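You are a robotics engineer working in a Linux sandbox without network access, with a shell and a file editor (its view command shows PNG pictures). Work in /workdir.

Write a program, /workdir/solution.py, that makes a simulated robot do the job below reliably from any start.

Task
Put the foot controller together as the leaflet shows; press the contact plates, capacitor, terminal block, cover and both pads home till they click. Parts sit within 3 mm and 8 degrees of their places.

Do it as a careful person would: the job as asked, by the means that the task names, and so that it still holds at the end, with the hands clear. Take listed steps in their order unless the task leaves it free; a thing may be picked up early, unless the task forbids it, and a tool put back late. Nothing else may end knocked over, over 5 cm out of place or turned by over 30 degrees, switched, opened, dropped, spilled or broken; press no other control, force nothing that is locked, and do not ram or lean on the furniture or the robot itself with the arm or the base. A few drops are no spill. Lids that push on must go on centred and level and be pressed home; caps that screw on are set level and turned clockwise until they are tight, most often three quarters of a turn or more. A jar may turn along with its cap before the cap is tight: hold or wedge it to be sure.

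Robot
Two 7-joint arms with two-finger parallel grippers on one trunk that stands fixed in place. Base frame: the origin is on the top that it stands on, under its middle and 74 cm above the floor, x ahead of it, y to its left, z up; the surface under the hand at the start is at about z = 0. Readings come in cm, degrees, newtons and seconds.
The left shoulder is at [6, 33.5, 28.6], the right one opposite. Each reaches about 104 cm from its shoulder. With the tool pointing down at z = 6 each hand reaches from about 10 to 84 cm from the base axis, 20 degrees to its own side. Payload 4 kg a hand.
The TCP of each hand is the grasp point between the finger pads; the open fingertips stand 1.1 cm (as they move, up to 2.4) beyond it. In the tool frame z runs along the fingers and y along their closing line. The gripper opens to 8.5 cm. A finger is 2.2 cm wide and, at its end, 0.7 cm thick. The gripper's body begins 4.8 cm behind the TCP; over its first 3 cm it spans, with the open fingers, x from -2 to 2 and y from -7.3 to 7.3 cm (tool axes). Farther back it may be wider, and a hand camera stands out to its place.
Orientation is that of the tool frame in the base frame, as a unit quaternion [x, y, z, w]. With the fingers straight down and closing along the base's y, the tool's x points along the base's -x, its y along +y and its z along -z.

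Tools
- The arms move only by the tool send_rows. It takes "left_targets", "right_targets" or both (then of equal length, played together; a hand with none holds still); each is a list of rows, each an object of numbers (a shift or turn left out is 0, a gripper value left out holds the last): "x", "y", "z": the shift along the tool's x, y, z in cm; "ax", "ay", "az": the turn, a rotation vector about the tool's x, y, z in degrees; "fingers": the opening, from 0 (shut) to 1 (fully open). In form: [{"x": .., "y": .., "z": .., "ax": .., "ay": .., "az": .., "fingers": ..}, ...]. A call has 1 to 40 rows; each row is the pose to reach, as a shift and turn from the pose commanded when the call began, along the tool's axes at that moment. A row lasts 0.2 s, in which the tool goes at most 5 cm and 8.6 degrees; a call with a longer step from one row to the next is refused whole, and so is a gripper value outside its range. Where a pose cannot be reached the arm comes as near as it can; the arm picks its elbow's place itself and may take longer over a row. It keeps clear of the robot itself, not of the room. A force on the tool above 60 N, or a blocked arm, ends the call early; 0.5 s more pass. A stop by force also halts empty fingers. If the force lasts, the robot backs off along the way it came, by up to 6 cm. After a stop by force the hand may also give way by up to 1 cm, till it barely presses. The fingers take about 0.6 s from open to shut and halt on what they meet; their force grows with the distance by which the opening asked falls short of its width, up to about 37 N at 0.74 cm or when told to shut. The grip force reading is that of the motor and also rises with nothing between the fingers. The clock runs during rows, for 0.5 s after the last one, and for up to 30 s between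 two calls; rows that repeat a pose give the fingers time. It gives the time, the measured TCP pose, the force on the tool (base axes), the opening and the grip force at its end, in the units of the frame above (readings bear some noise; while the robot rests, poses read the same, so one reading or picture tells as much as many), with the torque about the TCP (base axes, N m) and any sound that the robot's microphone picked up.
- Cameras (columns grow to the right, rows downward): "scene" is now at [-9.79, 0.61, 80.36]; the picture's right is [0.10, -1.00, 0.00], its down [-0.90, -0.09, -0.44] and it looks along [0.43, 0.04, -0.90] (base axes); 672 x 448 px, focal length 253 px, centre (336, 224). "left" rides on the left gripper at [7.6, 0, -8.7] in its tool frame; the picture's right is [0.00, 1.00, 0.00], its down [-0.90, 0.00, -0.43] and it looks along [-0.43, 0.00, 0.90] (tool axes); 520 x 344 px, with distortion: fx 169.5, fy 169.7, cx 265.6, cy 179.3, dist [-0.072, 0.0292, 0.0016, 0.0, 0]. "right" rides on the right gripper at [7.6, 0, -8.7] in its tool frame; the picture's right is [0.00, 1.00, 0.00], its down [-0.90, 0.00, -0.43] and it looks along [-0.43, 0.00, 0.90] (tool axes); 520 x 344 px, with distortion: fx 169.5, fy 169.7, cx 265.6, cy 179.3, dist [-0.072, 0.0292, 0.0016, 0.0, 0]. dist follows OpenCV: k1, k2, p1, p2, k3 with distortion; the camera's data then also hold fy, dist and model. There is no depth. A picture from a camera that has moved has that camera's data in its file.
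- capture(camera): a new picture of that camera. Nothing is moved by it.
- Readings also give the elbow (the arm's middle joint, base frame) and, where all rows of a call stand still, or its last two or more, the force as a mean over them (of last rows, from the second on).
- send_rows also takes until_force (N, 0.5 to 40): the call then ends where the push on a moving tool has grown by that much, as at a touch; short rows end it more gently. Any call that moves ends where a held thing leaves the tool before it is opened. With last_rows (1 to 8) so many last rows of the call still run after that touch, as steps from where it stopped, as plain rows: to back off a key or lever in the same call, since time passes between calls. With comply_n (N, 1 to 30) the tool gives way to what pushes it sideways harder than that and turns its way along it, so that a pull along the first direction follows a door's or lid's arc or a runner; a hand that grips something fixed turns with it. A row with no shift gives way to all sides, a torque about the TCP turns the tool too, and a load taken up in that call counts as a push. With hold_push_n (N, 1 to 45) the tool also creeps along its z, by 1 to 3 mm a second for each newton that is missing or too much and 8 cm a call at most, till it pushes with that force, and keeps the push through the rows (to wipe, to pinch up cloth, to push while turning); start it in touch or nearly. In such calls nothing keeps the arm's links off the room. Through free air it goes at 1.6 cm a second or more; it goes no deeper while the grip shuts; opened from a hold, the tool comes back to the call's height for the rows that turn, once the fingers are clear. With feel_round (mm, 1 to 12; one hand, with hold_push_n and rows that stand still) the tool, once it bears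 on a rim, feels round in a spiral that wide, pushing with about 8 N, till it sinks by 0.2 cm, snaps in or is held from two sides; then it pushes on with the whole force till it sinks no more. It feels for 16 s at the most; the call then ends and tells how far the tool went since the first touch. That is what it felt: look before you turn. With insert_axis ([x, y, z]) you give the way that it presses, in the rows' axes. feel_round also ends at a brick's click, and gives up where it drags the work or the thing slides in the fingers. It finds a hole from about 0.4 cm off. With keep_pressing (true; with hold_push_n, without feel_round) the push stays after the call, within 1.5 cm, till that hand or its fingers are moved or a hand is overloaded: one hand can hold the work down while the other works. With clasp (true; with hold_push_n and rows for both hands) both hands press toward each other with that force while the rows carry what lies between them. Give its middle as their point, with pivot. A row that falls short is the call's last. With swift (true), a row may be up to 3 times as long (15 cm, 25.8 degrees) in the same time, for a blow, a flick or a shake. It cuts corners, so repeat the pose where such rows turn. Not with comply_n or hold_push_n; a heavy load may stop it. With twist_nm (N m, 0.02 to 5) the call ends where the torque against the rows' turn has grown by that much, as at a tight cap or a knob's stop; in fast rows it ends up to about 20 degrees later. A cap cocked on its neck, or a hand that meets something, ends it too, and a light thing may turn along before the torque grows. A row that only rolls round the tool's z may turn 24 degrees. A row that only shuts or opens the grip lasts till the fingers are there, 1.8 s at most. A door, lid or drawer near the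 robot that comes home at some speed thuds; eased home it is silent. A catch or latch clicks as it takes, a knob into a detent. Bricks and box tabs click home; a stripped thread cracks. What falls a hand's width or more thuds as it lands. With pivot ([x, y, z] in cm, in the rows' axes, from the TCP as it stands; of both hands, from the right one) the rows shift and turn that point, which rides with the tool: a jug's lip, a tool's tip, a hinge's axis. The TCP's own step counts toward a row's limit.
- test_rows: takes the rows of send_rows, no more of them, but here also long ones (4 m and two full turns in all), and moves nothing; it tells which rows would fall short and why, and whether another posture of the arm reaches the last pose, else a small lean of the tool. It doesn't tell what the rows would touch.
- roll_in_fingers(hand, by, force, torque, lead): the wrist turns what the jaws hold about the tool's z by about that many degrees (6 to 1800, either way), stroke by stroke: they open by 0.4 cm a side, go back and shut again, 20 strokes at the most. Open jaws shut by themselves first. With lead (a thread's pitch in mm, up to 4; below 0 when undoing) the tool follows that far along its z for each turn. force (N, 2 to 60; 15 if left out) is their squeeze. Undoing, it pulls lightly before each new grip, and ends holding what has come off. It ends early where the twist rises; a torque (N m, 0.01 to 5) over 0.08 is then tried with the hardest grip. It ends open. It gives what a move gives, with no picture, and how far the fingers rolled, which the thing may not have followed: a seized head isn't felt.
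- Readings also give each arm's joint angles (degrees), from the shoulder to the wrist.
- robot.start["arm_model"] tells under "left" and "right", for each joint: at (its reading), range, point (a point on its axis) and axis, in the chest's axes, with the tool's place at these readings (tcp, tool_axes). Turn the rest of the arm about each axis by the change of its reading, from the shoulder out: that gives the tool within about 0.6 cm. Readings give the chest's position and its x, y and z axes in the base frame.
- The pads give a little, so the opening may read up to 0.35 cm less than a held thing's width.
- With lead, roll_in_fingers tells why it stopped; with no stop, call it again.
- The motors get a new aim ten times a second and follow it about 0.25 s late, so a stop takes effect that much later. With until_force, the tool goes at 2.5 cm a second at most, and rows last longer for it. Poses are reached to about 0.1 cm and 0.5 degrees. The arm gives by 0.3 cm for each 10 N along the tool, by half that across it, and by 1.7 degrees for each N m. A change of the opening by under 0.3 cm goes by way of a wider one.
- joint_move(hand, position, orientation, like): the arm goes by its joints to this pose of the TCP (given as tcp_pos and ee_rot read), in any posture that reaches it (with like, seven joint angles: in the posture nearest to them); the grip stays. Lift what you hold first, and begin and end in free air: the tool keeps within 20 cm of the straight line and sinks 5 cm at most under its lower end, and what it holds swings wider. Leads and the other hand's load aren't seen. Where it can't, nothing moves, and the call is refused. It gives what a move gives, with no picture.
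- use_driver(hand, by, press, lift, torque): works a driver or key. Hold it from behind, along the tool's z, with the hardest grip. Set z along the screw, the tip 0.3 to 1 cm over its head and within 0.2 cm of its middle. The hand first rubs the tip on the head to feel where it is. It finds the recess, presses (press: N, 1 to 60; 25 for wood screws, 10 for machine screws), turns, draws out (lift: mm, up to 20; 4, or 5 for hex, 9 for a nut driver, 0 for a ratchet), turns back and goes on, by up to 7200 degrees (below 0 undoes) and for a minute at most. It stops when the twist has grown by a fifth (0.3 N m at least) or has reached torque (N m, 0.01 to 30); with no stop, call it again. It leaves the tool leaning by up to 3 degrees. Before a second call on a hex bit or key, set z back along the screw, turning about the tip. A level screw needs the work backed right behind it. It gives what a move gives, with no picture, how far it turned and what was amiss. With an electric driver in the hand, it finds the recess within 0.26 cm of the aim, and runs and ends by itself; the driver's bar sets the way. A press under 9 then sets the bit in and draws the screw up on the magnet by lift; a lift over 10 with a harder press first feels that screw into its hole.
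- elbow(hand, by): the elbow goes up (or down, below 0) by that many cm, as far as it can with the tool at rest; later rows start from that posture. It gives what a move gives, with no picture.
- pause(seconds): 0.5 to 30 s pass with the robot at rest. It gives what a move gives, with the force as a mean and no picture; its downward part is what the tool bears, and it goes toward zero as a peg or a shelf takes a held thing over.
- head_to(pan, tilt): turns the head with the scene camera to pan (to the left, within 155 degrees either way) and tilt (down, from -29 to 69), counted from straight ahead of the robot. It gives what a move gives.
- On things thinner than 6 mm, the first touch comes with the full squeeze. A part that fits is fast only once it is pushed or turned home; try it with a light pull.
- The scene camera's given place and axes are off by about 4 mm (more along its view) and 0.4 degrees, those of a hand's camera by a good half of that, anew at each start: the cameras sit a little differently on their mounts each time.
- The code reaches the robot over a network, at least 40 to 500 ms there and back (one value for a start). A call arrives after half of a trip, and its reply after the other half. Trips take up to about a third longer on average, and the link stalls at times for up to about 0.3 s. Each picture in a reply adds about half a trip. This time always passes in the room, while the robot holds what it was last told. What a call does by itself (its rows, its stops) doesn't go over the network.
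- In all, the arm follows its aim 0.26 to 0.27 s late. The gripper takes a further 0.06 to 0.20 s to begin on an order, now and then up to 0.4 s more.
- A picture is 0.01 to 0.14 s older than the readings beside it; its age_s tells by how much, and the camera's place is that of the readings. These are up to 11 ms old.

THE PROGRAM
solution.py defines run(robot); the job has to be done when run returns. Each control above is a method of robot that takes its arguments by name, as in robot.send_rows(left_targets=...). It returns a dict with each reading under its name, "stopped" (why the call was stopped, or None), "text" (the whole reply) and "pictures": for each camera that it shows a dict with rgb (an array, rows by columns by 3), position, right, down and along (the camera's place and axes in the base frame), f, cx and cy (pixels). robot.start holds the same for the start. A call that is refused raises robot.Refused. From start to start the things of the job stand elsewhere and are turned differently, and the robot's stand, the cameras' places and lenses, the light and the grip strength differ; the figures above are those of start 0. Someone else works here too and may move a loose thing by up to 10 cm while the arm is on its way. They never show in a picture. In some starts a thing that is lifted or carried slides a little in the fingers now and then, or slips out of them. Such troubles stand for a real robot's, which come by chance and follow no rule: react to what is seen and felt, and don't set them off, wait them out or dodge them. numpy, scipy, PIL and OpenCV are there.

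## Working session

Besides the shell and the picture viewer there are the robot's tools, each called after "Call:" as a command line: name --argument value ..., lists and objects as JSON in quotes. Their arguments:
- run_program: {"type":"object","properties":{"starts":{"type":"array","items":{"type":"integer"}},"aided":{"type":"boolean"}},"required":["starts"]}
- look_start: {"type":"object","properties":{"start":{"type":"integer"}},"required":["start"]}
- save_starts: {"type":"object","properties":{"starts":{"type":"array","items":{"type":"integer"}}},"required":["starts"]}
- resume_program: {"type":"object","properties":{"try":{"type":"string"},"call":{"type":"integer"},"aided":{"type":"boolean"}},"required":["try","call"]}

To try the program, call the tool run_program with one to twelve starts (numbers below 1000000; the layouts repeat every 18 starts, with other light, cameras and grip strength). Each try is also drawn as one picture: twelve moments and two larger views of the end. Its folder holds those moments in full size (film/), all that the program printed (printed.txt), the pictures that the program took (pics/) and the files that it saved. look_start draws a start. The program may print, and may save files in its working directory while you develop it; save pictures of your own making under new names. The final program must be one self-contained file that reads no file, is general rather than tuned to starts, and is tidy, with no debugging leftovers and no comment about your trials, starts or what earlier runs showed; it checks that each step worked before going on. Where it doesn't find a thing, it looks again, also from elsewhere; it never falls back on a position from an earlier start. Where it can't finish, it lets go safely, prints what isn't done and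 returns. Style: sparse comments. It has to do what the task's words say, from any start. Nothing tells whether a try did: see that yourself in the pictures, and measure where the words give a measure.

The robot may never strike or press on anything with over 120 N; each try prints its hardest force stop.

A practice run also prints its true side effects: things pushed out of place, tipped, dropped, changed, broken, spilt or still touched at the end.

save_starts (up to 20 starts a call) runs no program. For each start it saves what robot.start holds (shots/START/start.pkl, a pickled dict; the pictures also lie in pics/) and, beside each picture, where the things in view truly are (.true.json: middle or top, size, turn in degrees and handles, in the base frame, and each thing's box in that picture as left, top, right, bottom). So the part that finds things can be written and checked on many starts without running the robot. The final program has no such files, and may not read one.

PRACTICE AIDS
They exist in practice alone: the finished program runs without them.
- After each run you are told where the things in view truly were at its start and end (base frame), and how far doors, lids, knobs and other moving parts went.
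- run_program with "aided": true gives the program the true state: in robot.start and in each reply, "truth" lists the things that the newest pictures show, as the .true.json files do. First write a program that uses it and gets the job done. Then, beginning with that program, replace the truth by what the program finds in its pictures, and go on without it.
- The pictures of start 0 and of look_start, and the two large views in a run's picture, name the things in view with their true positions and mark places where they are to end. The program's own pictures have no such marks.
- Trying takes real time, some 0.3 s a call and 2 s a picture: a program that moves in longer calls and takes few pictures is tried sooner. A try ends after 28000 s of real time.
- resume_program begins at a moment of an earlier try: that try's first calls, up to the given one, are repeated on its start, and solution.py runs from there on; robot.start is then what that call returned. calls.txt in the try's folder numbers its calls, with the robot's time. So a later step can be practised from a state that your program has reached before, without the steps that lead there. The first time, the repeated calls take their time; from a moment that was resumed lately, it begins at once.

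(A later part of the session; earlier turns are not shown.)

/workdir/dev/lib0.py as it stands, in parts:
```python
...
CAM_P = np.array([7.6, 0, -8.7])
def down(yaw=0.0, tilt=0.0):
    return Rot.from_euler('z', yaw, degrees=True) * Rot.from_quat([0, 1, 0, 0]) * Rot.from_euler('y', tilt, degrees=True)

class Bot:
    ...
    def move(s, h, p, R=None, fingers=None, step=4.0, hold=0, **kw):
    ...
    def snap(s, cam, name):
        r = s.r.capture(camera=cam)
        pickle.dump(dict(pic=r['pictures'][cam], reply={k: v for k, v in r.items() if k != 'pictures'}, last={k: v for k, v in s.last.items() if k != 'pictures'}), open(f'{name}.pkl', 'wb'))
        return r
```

View /workdir/tmp/a.png

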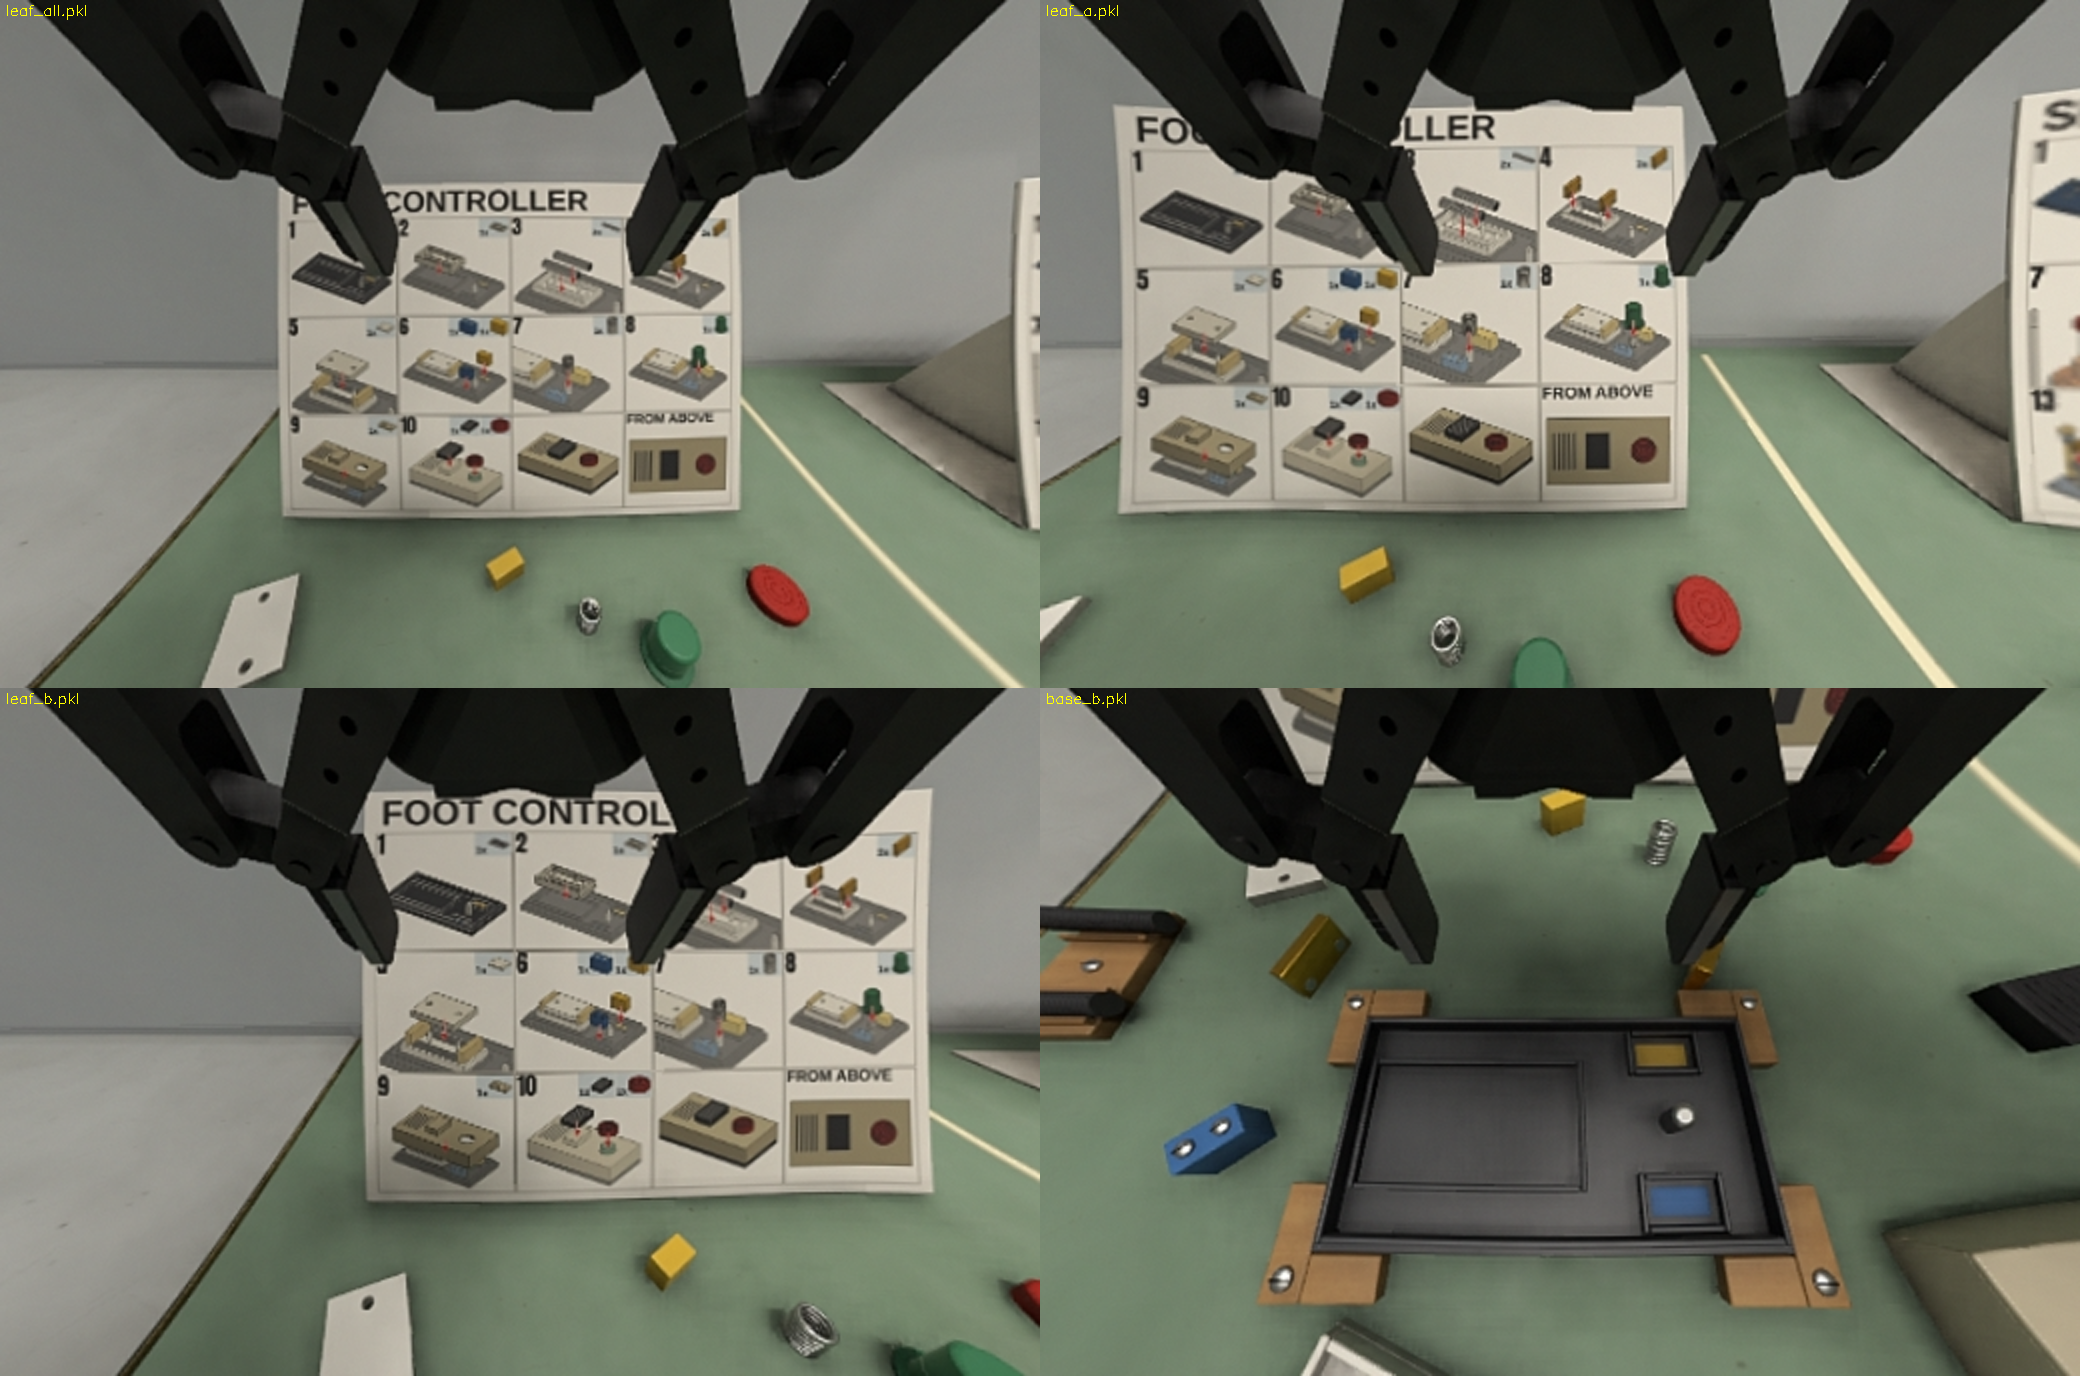

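```bash
cd /workdir; python3 -c "
import pickle,cv2,numpy as np
from scipy.spatial.transform import Rotation as Rot
np.set_printoptions(precision=3,suppress=True,linewidth=200)
ims=[]
for s in range(18):
    d=pickle.load(open(f'shots/{s}/start.pkl','rb'))
    for h in ['left','right']:
        p=d['pictures'][h]; R=np.array(d['arm_model'][h]['tool_axes']).T
        R=Rot.from_quat(d[h+'_ee_rot']).as_matrix()
        Rc=np.array([p['right'],p['down'],p['along']]).T
        print(s,h,R.T@(p['position']-d[h+'_tcp_pos']),Rot.from_matrix(R.T@Rc).as_euler('xyz',degrees=True),p['f'],p['fy'],p['cx'],p['cy'],p['dist'],d[h+'_opening'], d['pictures']['scene']['f'],d['pictures']['scene']['position'])
    ims.append(d['pictures']['right']['rgb'][190:344,140:390,::-1])
cv2.imwrite('tmp/a.png',np.vstack([np.hstack(ims[i:i+6]) for i in range(0,18,6)]))
"
cat dev/lib0.py > solution.py; cat >> solution.py <<'EOF'
def run(robot):
    b = Bot(robot)
    R = down(0, -45)
    n = np.array([-np.cos(.33), 0, np.sin(.33)]); up = np.array([np.sin(.33), 0, np.cos(.33)])
    k = 0
    for row, ys in ((22, (26, 16, 6, -4)), (14.5, (-4, 6, 16, 26)), (8, (26, 16, 6, -4))):
        for y in ys:
            c = np.array([50.2, y, 0]) + up * row + n * 14.5
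            b.move('right', c - R.apply(CAM_P), R); b.snap('right', f'leaf_{k:02d}'); k += 1
    b.move('right', [40, 0, 20], R)
EOF
```

```text
0 left [ 7.61 -0.02 -8.74] [-25.397   0.075  90.055] 169.5 169.7 265.6 179.3 [-0.072  0.029  0.002  0.     0.   ] 8.55 253.0 [-9.79  0.61 80.36]
0 right [ 7.61 -0.15 -8.67] [-25.399   0.11   90.062] 169.5 169.7 265.6 179.3 [-0.072  0.029  0.002  0.     0.   ] 8.54 253.0 [-9.79  0.61 80.36]
1 left [ 7.6   0.05 -8.75] [-25.491   0.009  89.947] 169.5 169.7 265.6 179.3 [-0.072  0.029  0.002  0.     0.   ] 8.54 308.6 [-9.88  0.61 80.29]
1 right [ 7.75  0.04 -8.67] [-25.494   0.017  89.957] 169.5 169.7 265.6 179.3 [-0.072  0.029  0.002  0.     0.   ] 8.54 308.6 [-9.88  0.61 80.29]
2 left [ 7.55 -0.02 -8.72] [-25.473   0.005  90.05 ] 169.5 169.7 265.6 179.3 [-0.072  0.029  0.002  0.     0.   ] 8.53 318.7 [-10.04   0.99  80.2 ]
2 right [ 7.45  0.01 -8.67] [-25.468   0.024  90.049] 169.5 169.7 265.6 179.3 [-0.072  0.029  0.002  0.     0.   ] 8.52 318.7 [-10.04   0.99  80.2 ]
3 left [ 7.58 -0.06 -8.72] [-25.435  -0.053  89.994] 169.5 169.7 265.6 179.3 [-0.072  0.029  0.002  0.     0.   ] 8.52 268.4 [-9.25  3.79 82.04]
3 right [ 7.53 -0.2  -8.65] [-25.443  -0.053  89.982] 169.5 169.7 265.6 179.3 [-0.072  0.029  0.002  0.     0.   ] 8.5 268.4 [-9.25  3.79 82.04]
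4 left [ 7.57 -0.03 -8.76] [-25.479   0.039  90.012] 169.5 169.7 265.6 179.3 [-0.072  0.029  0.002  0.     0.   ] 8.51 332.5 [-9.17  4.26 82.51]
4 right [ 7.45 -0.08 -8.67] [-25.494   0.063  90.055] 169.5 169.7 265.6 179.3 [-0.072  0.029  0.002  0.     0.   ] 8.54 332.5 [-9.17  4.26 82.51]
5 left [ 7.63  0.06 -8.74] [-25.453   0.057  89.975] 169.5 169.7 265.6 179.3 [-0.072  0.029  0.002  0.     0.   ] 8.53 321.8 [-9.44  5.32 83.22]
5 right [ 7.73 -0.04 -8.68] [-25.461   0.073  89.978] 169.5 169.7 265.6 179.3 [-0.072  0.029  0.002  0.     0.   ] 8.51 321.8 [-9.44  5.32 83.22]
6 left [ 7.56 -0.05 -8.72] [-25.461   0.009  89.928] 169.5 169.7 265.6 179.3 [-0.072  0.029  0.002  0.     0.   ] 8.5 277.0 [-10.3    0.09  79.93]
6 right [ 7.48 -0.1  -8.69] [-25.448   0.016  89.908] 169.5 169.7 265.6 179.3 [-0.072  0.029  0.002  0.     0.   ] 8.51 277.0 [-10.3    0.09  79.93]
7 left [ 7.58 -0.04 -8.75] [-25.512  -0.012  90.036] 169.5 169.7 265.6 179.3 [-0.072  0.029  0.002  0.     0.   ] 8.52 287.1 [-10.29   4.76  81.62]
7 right [ 7.5  -0.09 -8.67] [-25.517   0.035  89.995] 169.5 169.7 265.6 179.3 [-0.072  0.029  0.002  0.     0.   ] 8.53 287.1 [-10.29   4.76  81.62]
8 left [ 7.63  0.05 -8.71] [-25.537  -0.074  89.914] 169.5 169.7 265.6 179.3 [-0.072  0.029  0.002  0.     0.   ] 8.5 310.3 [-9.85  1.26 80.36]
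8 right [ 7.693  0.05  -8.685] [-25.474  -0.075  89.909] 169.5 169.7 265.6 179.3 [-0.072  0.029  0.002  0.     0.   ] 8.52 310.3 [-9.85  1.26 80.36]
9 left [ 7.633  0.01  -8.745] [-25.397   0.159  90.04 ] 169.5 169.7 265.6 179.3 [-0.072  0.029  0.002  0.     0.   ] 8.54 314.7 [-9.54  1.16 80.66]
9 right [ 7.68 -0.09 -8.69] [-25.417   0.128  90.007] 169.5 169.7 265.6 179.3 [-0.072  0.029  0.002  0.     0.   ] 8.52 314.7 [-9.54  1.16 80.66]
10 left [ 7.59 -0.04 -8.76] [-25.584   0.031  90.006] 169.5 169.7 265.6 179.3 [-0.072  0.029  0.002  0.     0.   ] 8.56 253.1 [-11.01   3.3   80.15]
10 right [ 7.51 -0.14 -8.66] [-25.591   0.068  89.982] 169.5 169.7 265.6 179.3 [-0.072  0.029  0.002  0.     0.   ] 8.52 253.1 [-11.01   3.3   80.15]
11 left [ 7.53  0.01 -8.73] [-25.445  -0.009  90.04 ] 169.5 169.7 265.6 179.3 [-0.072  0.029  0.002  0.     0.   ] 8.55 308.3 [-11.37   5.23  81.1 ]
11 right [ 7.39  0.08 -8.69] [-25.455   0.001  90.057] 169.5 169.7 265.6 179.3 [-0.072  0.029  0.002  0.     0.   ] 8.53 308.3 [-11.37   5.23  81.1 ]
12 left [ 7.57 -0.06 -8.72] [-25.504   0.075  89.971] 169.5 169.7 265.6 179.3 [-0.072  0.029  0.002  0.     0.   ] 8.52 254.8 [-10.38   1.89  80.11]
12 right [ 7.44 -0.11 -8.66] [-25.499   0.069  89.984] 169.5 169.7 265.6 179.3 [-0.072  0.029  0.002  0.     0.   ] 8.51 254.8 [-10.38   1.89  80.11]
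13 left [ 7.61 -0.02 -8.74] [-25.512  -0.013  89.994] 169.5 169.7 265.6 179.3 [-0.072  0.029  0.002  0.     0.   ] 8.53 306.5 [-10.53   1.35  79.88]
13 right [ 7.67  -0.073 -8.67 ] [-25.448  -0.061  90.011] 169.5 169.7 265.6 179.3 [-0.072  0.029  0.002  0.     0.   ] 8.53 306.5 [-10.53   1.35  79.88]
14 left [ 7.63  0.01 -8.75] [-25.404   0.003  89.957] 169.5 169.7 265.6 179.3 [-0.072  0.029  0.002  0.     0.   ] 8.52 318.5 [-9.58  0.74 80.57]
14 right [ 7.72  -0.073 -8.65 ] [-25.391  -0.036  89.964] 169.5 169.7 265.6 179.3 [-0.072  0.029  0.002  0.     0.   ] 8.52 318.5 [-9.58  0.74 80.57]
15 left [ 7.63  0.01 -8.75] [-25.453  -0.074  89.978] 169.5 169.7 265.6 179.3 [-0.072  0.029  0.002  0.     0.   ] 8.51 344.7 [-10.16   1.25  80.15]
15 right [ 7.72  -0.023 -8.66 ] [-25.435  -0.101  90.018] 169.5 169.7 265.6 179.3 [-0.072  0.029  0.002  0.     0.   ] 8.51 344.7 [-10.16   1.25  80.15]
16 left [ 7.6   0.04 -8.74] [-25.455  -0.079  89.906] 169.5 169.7 265.6 179.3 [-0.072  0.029  0.002  0.     0.   ] 8.5 325.2 [-10.03   0.47  80.16]
16 right [ 7.7  -0.07 -8.66] [-25.455  -0.04   89.889] 169.5 169.7 265.6 179.3 [-0.072  0.029  0.002  0.     0.   ] 8.52 325.2 [-10.03   0.47  80.16]
17 left [ 7.523 -0.033 -8.725] [-25.415  -0.04   90.119] 169.5 169.7 265.6 179.3 [-0.072  0.029  0.002  0.     0.   ] 8.49 271.3 [-10.2    1.64  80.2 ]
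17 right [ 7.44  0.09 -8.66] [-25.473   0.037  90.11 ] 169.5 169.7 265.6 179.3 [-0.072  0.029  0.002  0.     0.   ] 8.52 271.3 [-10.2    1.64  80.2 ]
```

Call:
run_program --starts '[0]' --aided true

```text
start 0: the program ran to its end; ended at 20 s after 25 calls; force stops 0; side effects: none; picture: runs/003_start0/film.png
truly, at the start (base frame, cm): porcelain block middle [16.2, 16.2, 1.3], turned -111.0 degrees; carbon rod middle [31.4, 35.5, 1.4], turned -90.0 degrees; carbon rod middle [36.4, 35.5, 1.4], turned -90.0 degrees; porcelain plate middle [42.1, 28.7, 0.4], turned 19.0 degrees; return spring middle [42.6, 5.4, 1.1], turned -77.0 degrees; plunger middle [40.9, 0.4, 1.7], turned -98.0 degrees; contact plate middle [34.4, 4.3, 1.1], turned 62.0 degrees; contact plate middle [34.3, 24.1, 1.1], turned -110.0 degrees; capacitor middle [45.8, 11.3, 1.0], turned 121.0 degrees; terminal block middle [25.5, 25.2, 0.9], turned -52.0 degrees; controller cover middle [19.5, -9.8, 2.0], turned 101.0 degrees; toe pad middle [44.0, -9.1, 0.6], turned -74.0 degrees; heel pad middle [31.8, -12.3, 0.6], turned 14.0 degrees; folded blue t-shirt middle [23.6, 53.5, 3.1], turned -89.0 degrees; controller leaflet middle [59.9, 10.8, 13.3], turned -89.0 degrees; folded blue t-shirt middle [23.9, 53.9, 1.0], turned -91.0 degrees
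truly, at the end (base frame, cm): porcelain block middle [16.2, 16.2, 1.3], turned -111.0 degrees; carbon rod middle [31.4, 35.5, 1.4], turned -90.0 degrees; carbon rod middle [36.4, 35.5, 1.4], turned -90.0 degrees; porcelain plate middle [42.1, 28.7, 0.4], turned 19.0 degrees; return spring middle [42.6, 5.4, 1.1], turned -77.0 degrees; plunger middle [40.9, 0.4, 1.7], turned -98.0 degrees; contact plate middle [34.4, 4.3, 1.1], turned 62.0 degrees; contact plate middle [34.3, 24.1, 1.1], turned -110.0 degrees; capacitor middle [45.8, 11.3, 1.0], turned 121.0 degrees; terminal block middle [25.5, 25.2, 0.9], turned -52.0 degrees; controller cover middle [19.5, -9.8, 2.0], turned 101.0 degrees; toe pad middle [44.0, -9.1, 0.6], turned -74.0 degrees; heel pad middle [31.8, -12.3, 0.6], turned 14.0 degrees; controller leaflet middle [59.9, 10.8, 13.3], turned -89.0 degrees; controller base middle [26.4, 12.0, 1.3], turned -90.0 degrees; folded blue t-shirt middle [23.6, 53.5, 3.1], turned -89.0 degrees
move right [55.14 26.   24.73] err [0.023 0.16  0.146] [0.02 0.23 0.26] None [] 2.4 [70.8, 54.7, 16.4, 47.1, 30.0, 60.6, 105.8]
move right [55.14 16.   24.73] err [ 0.043 -0.13   0.106] [ 0.04 -0.03 -0.11] None [] 3.9 [71.2, 41.7, 19.4, 75.0, 36.0, 45.5, 99.3]
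move right [55.14  6.   24.73] err [ 0.123 -0.05   0.096] [ 0.15 -0.03 -0.06] None [] 5.3 [70.9, 32.2, 24.7, 94.3, 41.7, 33.5, 96.1]
move right [55.14 -4.   24.73] err [0.083 0.13  0.026] [ 0.15 -0.03 -0.06] None [] 6.7 [70.4, 24.6, 32.3, 109.3, 49.0, 22.5, 94.0]
move right [52.71 -4.   17.64] err [ 0.093  0.03  -0.008] [ 0.09 -0.03 -0.21] None [] 7.9 [82.3, 35.5, 47.2, 117.5, 59.4, 8.1, 74.2]
move right [52.71  6.   17.64] err [-0.057  0.09   0.072] [ 0.03 -0.03 -0.36] None [] 9.2 [77.7, 38.7, 30.9, 101.4, 47.2, 24.9, 82.4]
move right [52.71 16.   17.64] err [ 0.023 -0.15   0.062] [-0.08 -0.03 -0.41] None [] 10.6 [75.2, 46.0, 21.6, 82.2, 40.3, 38.6, 88.2]
move right [52.71 26.   17.64] err [-0.097  0.    -0.078] [-0.02  0.08 -0.26] None [] 12.0 [74.2, 57.1, 17.1, 56.6, 33.8, 53.2, 95.5]
move right [50.6  26.   11.49] err [-0.111 -0.06  -0.039] [ 0.09 -0.18 -0.21] None [] 13.2 [77.3, 60.5, 18.9, 62.2, 35.8, 47.4, 87.5]
move right [50.6  16.   11.49] err [-0.071  0.07   0.071] [ 0.26 -0.13 -0.02] None [] 14.6 [80.2, 51.5, 26.4, 86.8, 41.3, 31.4, 80.0]
move right [50.6   6.   11.49] err [-0.101  0.     0.001] [ 0.04 -0.03 -0.11] None [] 16.7 [84.5, 46.9, 38.0, 106.3, 50.7, 15.6, 70.5]
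move right [50.6  -4.   11.49] err [0.109 0.06  0.001] [ 0.26 -0.03 -0.02] None [] 18.1 [91.8, 51.4, 61.2, 122.7, 55.9, -9.3, 66.8]
move right [40  0 20] err [ 0.07 -0.1  -0.02] [ 0.15 -0.03 -0.06] None [] 19.6 [105.0, 28.8, 48.4, 121.9, 50.0, 24.5, 71.6]
```

View /workdir/tmp/a.png

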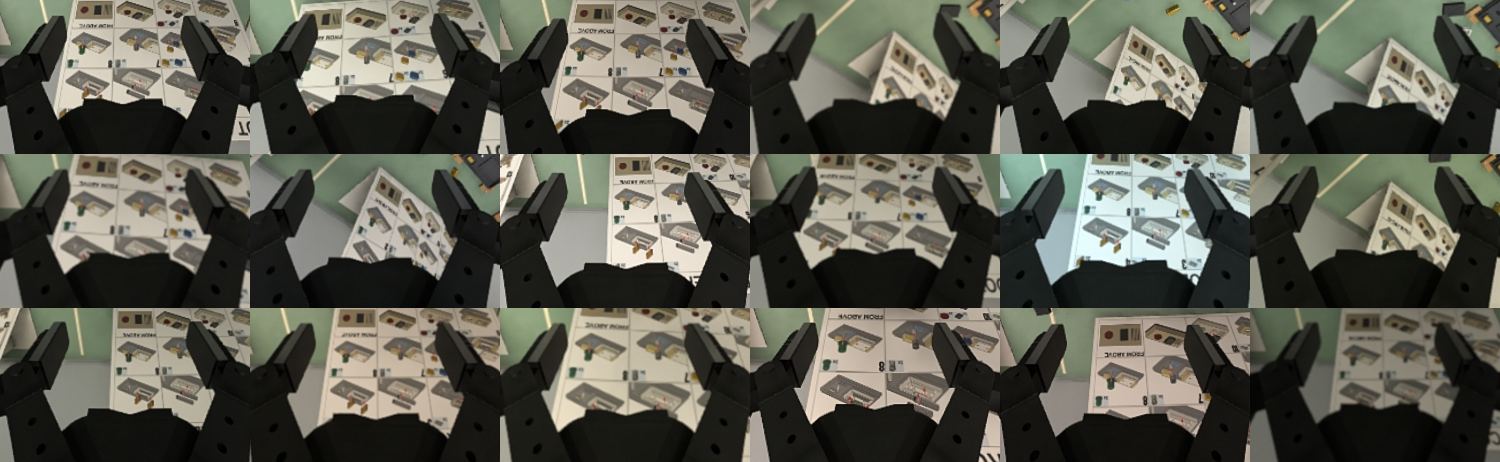

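```bash
cd /workdir; python3 -c "
import pickle,cv2,numpy as np,glob
from scipy.spatial.transform import Rotation as Rot
np.set_printoptions(precision=3,suppress=True,linewidth=200)
ims=[]
for f in sorted(glob.glob('runs/003_start0/*.pkl'))+sorted(glob.glob('runs/002_start0/[lb]*.pkl')):
    D=pickle.load(open(f,'rb'));d=D['last'];p=D['pic'];h='right'
    R=Rot.from_quat(d[h+'_ee_rot']).as_matrix()
    Rc=np.array([p['right'],p['down'],p['along']]).T
    print(f,R.T@(p['position']-d[h+'_tcp_pos']),Rot.from_matrix(R.T@Rc).as_euler('xyz',degrees=True), p['position']-R@[7.6,0,-8.7], d[h+'_tcp_pos'])
    ims.append(cv2.resize(p['rgb'][::-1,::-1,::-1][70:260,150:360],None,fx=2.4,fy=2.4,interpolation=cv2.INTER_CUBIC))
ims=ims[:4]+ims[4:8][::-1]+ims[8:12]
cv2.imwrite('tmp/a.png',np.vstack([np.hstack(ims[i:i+4]) for i in range(0,12,4)]))
"
```

```text
runs/003_start0/leaf_00.pkl [ 7.622 -0.148 -8.661] [-25.461  -0.033  90.072] [55.173 26.012 24.836] [55.16, 26.16, 24.88]
runs/003_start0/leaf_01.pkl [ 7.576 -0.111 -8.659] [-25.381  -0.008  90.148] [55.226 15.759 24.828] [55.18, 15.87, 24.84]
runs/003_start0/leaf_02.pkl [ 7.54  -0.13  -8.694] [-25.438  -0.01   90.105] [55.306  5.82  24.868] [55.26, 5.95, 24.83]
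runs/003_start0/leaf_03.pkl [ 7.625 -0.191 -8.708] [-25.388  -0.043  90.079] [55.196 -4.06  24.748] [55.22, -3.87, 24.76]
runs/003_start0/leaf_04.pkl [ 7.604 -0.161 -8.673] [-25.43    0.014  90.007] [52.816 -4.131 17.608] [52.8, -3.97, 17.63]
runs/003_start0/leaf_05.pkl [ 7.632 -0.202 -8.644] [-25.363   0.054  89.966] [52.666  5.888 17.648] [52.65, 6.09, 17.71]
runs/003_start0/leaf_06.pkl [ 7.639 -0.143 -8.679] [-25.35    0.121  90.026] [52.716 15.707 17.658] [52.73, 15.85, 17.7]
runs/003_start0/leaf_07.pkl [ 7.62  -0.151 -8.616] [-25.421  -0.028  90.037] [52.655 25.848 17.487] [52.61, 26.0, 17.56]
runs/003_start0/leaf_08.pkl [ 7.602 -0.141 -8.728] [-25.303   0.049  90.021] [50.468 25.799 11.468] [50.49, 25.94, 11.45]
runs/003_start0/leaf_09.pkl [ 7.567 -0.09  -8.694] [-25.313  -0.043  90.07 ] [50.558 15.98  11.579] [50.53, 16.07, 11.56]
runs/003_start0/leaf_10.pkl [ 7.618 -0.141 -8.673] [-25.399  -0.022  90.143] [50.506  5.859 11.458] [50.5, 6.0, 11.49]
runs/003_start0/leaf_11.pkl [ 7.561 -0.18  -8.645] [-25.387  -0.118  90.059] [50.776 -4.12  11.478] [50.71, -3.94, 11.49]
runs/002_start0/base_a.pkl [ 7.553 -0.11  -8.706] [-25.385   0.063  90.025] [33.277 12.1   13.975] [33.23, 12.21, 13.97]
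runs/002_start0/base_b.pkl [ 7.593 -0.178 -8.656] [-25.344   0.088  90.048] [32.127 11.853  5.925] [32.12, 12.03, 5.97]
runs/002_start0/leaf_a.pkl [ 7.557 -0.117 -8.689] [-25.409   0.019  90.086] [47.231 -0.317 21.436] [47.19, -0.2, 21.42]
runs/002_start0/leaf_all.pkl [ 7.648 -0.159 -8.628] [-25.549   0.054  89.994] [44.261 10.691 27.153] [44.26, 10.85, 27.24]
runs/002_start0/leaf_b.pkl [ 7.557 -0.171 -8.689] [-25.368   0.107  90.109] [47.311 20.949 21.296] [47.27, 21.12, 21.28]
```

View /workdir/tmp/a.png

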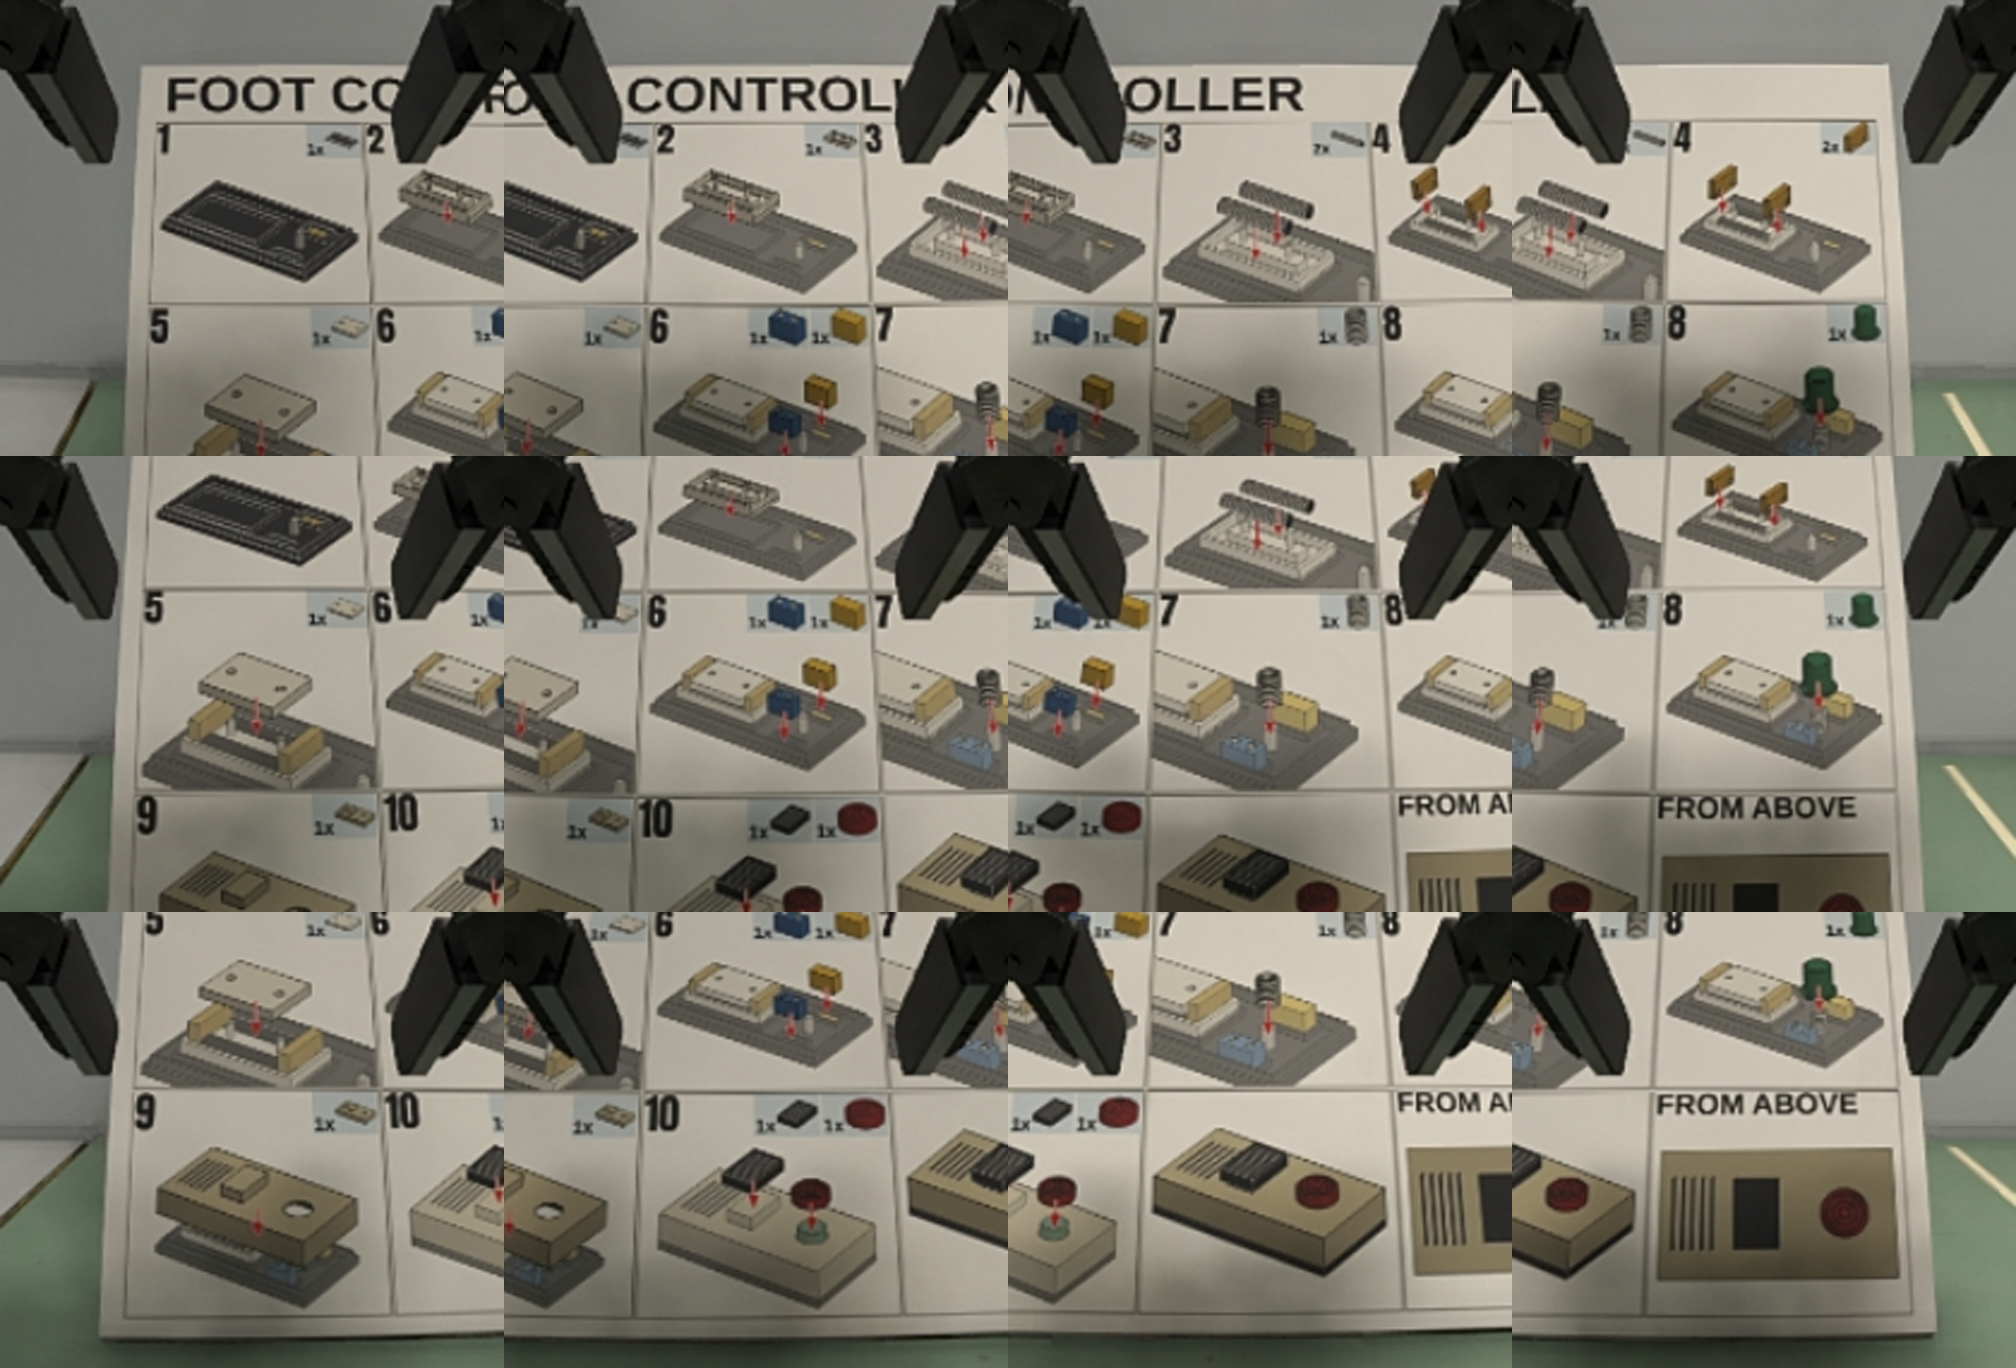

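```bash
cd /workdir; cat dev/lib0.py > solution.py; cat >> solution.py <<'EOF'
def run(robot):
    b = Bot(robot)
    def view(name, p, yaw, tilt, h, ang):
        R = down(yaw, tilt)
        d = np.array([np.cos(np.radians(yaw)), np.sin(np.radians(yaw)), 0])
        c = np.array(p, float) + [0, 0, h] - d * h * np.tan(np.radians(ang))
        t = c - R.apply(CAM_P)
        p0, R0 = b.cmd['right']
        if p0[2] < 9: b.move('right', [p0[0], p0[1], 9])
        b.move('right', [t[0], t[1], max(9, t[2])], R)
        b.move('right', t, R, hold=2); b.snap('right', name)
    def around(name, p, yaws, top=True):
        for k, y in enumerate(yaws):
            view(f'{name}_t{k}', p, y, -15, 10.5, 8)
            view(f'{name}_s{k}', p, y, -40, 6.0, 48)
    around('block', [16.2, 16.2, 1.3], [-21, -111])
    around('basep', [26.4, 15, 1.0], [-90, 0])
    around('bases', [26.4, 7, 1.0], [0, -90])
    around('term', [25.5, 25.2, 1.0], [-52, 38])
    around('cont', [34.3, 24.1, 1.0], [70, -20, -110])
    around('rod', [33.9, 35.5, 1.0], [0, 90])
    around('plate', [42.1, 28.7, 1.0], [90])
    around('cap', [45.8, 11.3, 1.0], [100])
    around('spring', [42.6, 5.4, 1.0], [90])
    around('plunger', [40.9, 0.4, 1.5], [90])
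    around('toe', [44, -9.1, 1.0], [90])
    around('heel', [31.8, -12.3, 1.0], [104, 14])
    around('cover', [19.5, -9.8, 4.0], [11, -79])
    b.move('right', [30, 0, 25], down())
EOF
```

```text
(no output)
```

Call:
run_program --starts '[0]' --aided true

```text
start 0: the program ran to its end; ended at 186 s after 176 calls; force stops 0; side effects: none; picture: runs/004_start0/film.png
truly, at the start (base frame, cm): porcelain block middle [16.2, 16.2, 1.3], turned -111.0 degrees; carbon rod middle [31.4, 35.5, 1.4], turned -90.0 degrees; carbon rod middle [36.4, 35.5, 1.4], turned -90.0 degrees; porcelain plate middle [42.1, 28.7, 0.4], turned 19.0 degrees; return spring middle [42.6, 5.4, 1.1], turned -77.0 degrees; plunger middle [40.9, 0.4, 1.7], turned -98.0 degrees; contact plate middle [34.4, 4.3, 1.1], turned 62.0 degrees; contact plate middle [34.3, 24.1, 1.1], turned -110.0 degrees; capacitor middle [45.8, 11.3, 1.0], turned 121.0 degrees; terminal block middle [25.5, 25.2, 0.9], turned -52.0 degrees; controller cover middle [19.5, -9.8, 2.0], turned 101.0 degrees; toe pad middle [44.0, -9.1, 0.6], turned -74.0 degrees; heel pad middle [31.8, -12.3, 0.6], turned 14.0 degrees; folded blue t-shirt middle [23.6, 53.5, 3.1], turned -89.0 degrees; controller leaflet middle [59.9, 10.8, 13.3], turned -89.0 degrees; folded blue t-shirt middle [23.9, 53.9, 1.0], turned -91.0 degrees
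truly, at the end (base frame, cm): porcelain block middle [16.2, 16.2, 1.3], turned -111.0 degrees; carbon rod middle [31.4, 35.5, 1.4], turned -90.0 degrees; carbon rod middle [36.4, 35.5, 1.4], turned -90.0 degrees; porcelain plate middle [42.1, 28.7, 0.4], turned 19.0 degrees; return spring middle [42.6, 5.4, 1.1], turned -77.0 degrees; plunger middle [40.9, 0.4, 1.7], turned -98.0 degrees; contact plate middle [34.4, 4.3, 1.1], turned 62.0 degrees; contact plate middle [34.3, 24.1, 1.1], turned -110.0 degrees; capacitor middle [45.8, 11.3, 1.0], turned 121.0 degrees; terminal block middle [25.5, 25.2, 0.9], turned -52.0 degrees; controller cover middle [19.5, -9.8, 2.0], turned 101.0 degrees; toe pad middle [44.0, -9.1, 0.6], turned -74.0 degrees; heel pad middle [31.8, -12.3, 0.6], turned 14.0 degrees; folded blue t-shirt middle [23.6, 53.5, 3.1], turned -89.0 degrees; folded blue t-shirt middle [23.9, 53.9, 1.0], turned -91.0 degrees; controller base middle [26.4, 12.0, 1.3], turned -90.0 degrees
01  21.68 -79.51] None [] 160.3 [46.6, 37.6, -59.4, 82.4, 11.3, 85.2, 12.0]
move right [ 39.68 -10.34   5.06] err [-36.926  18.086  18.827] [-15.92  21.7  -79.24] None [] 161.5 [49.0, 39.5, -58.0, 86.7, 12.4, 78.9, 10.3]
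move right [ 39.68 -10.34   9.  ] err [-35.296  18.086  18.41 ] [-15.94  21.82 -79.24] None [] 162.5 [47.1, 37.5, -58.9, 82.4, 11.0, 84.8, 12.1]
move right [ 36.41 -11.15   9.  ] err [-32.719  21.271  18.99 ] [-13.66  26.78 -80.1 ] None [] 164.0 [67.6, 49.6, -50.7, 58.2, 17.6, 111.5, 8.3]
move right [ 36.41 -11.15   5.22] err [-34.519  21.831  19.399] [-13.7   26.8  -79.94] None [] 167.2 [91.4, 43.1, 3.8, 62.0, -10.1, 105.4, 32.4]
move right [ 36.41 -11.15   9.  ] err [-32.849  21.181  18.91 ] [-13.6   26.94 -79.92] None [] 168.2 [89.6, 40.9, 3.7, 60.1, -9.3, 109.5, 33.3]
move right [27.47 -8.25  9.  ] err [-22.078  27.481  19.39 ] [-13.77  26.92 -80.05] None [] 169.8 [79.8, 38.5, 1.7, 59.9, -20.6, 93.8, 34.8]
move right [27.47 -8.25  8.06] err [-22.568  27.581  19.427] [-13.66  27.06 -80.04] None [] 171.1 [81.1, 38.7, 3.2, 61.2, -21.6, 92.4, 35.4]
move right [27.47 -8.25  9.  ] err [-22.108  27.361  19.24 ] [-13.66  27.06 -80.04] None [] 172.0 [80.5, 38.3, 3.2, 60.6, -21.4, 93.5, 35.5]
move right [24.16 -8.89  9.  ] err [-18.953  28.634  19.44 ] [ -2.98  45.5  -82.14] None [] 173.1 [82.3, 43.1, 3.6, 51.3, -19.4, 101.6, 32.5]
move right [24.16 -8.89  8.22] err [-19.093  28.734  20.129] [ -2.87  45.64 -82.1 ] None [] 173.9 [82.4, 43.2, 3.5, 51.3, -19.4, 101.4, 32.4]
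move right [24.16 -8.89  9.  ] err [-18.743  28.384  19.89 ] [ -2.87  45.64 -82.1 ] None [] 174.9 [82.0, 42.6, 3.5, 51.4, -19.3, 101.9, 32.6]
move right [ 21.05 -17.77   9.  ] err [-23.019  38.458  25.64 ] [ -3.24  45.81 -81.91] None [] 177.9 [77.9, 24.7, 8.9, 90.0, -58.9, 74.1, -28.0]
move right [ 21.05 -17.77   8.06] err [-23.439  38.878  25.957] [ -3.13  45.74 -81.81] None [] 179.2 [78.3, 25.4, 8.6, 90.0, -59.2, 73.1, -27.6]
move right [ 21.05 -17.77   9.  ] err [-22.919  38.448  25.81 ] [ -3.13  45.74 -81.81] None [] 180.1 [77.7, 24.7, 8.8, 89.7, -58.6, 74.2, -28.1]
move right [ 20.41 -14.46   9.  ] err [-19.496  36.353  24.49 ] [ -3.09  45.7  -81.89] None [] 181.5 [67.0, 44.7, 3.7, 73.9, -66.1, 98.6, -21.1]
move right [ 20.41 -14.46   8.22] err [-19.896  36.673  24.629] [ -3.21  45.81 -81.86] None [] 182.8 [67.3, 45.4, 3.5, 74.1, -66.3, 97.9, -20.7]
move right [30  0 25] err [-9.17  9.01  8.96] [ -2.7   45.73 -81.95] None [] 185.8 [47.8, 17.8, 6.4, 94.0, -44.0, 80.0, 64.9]
```

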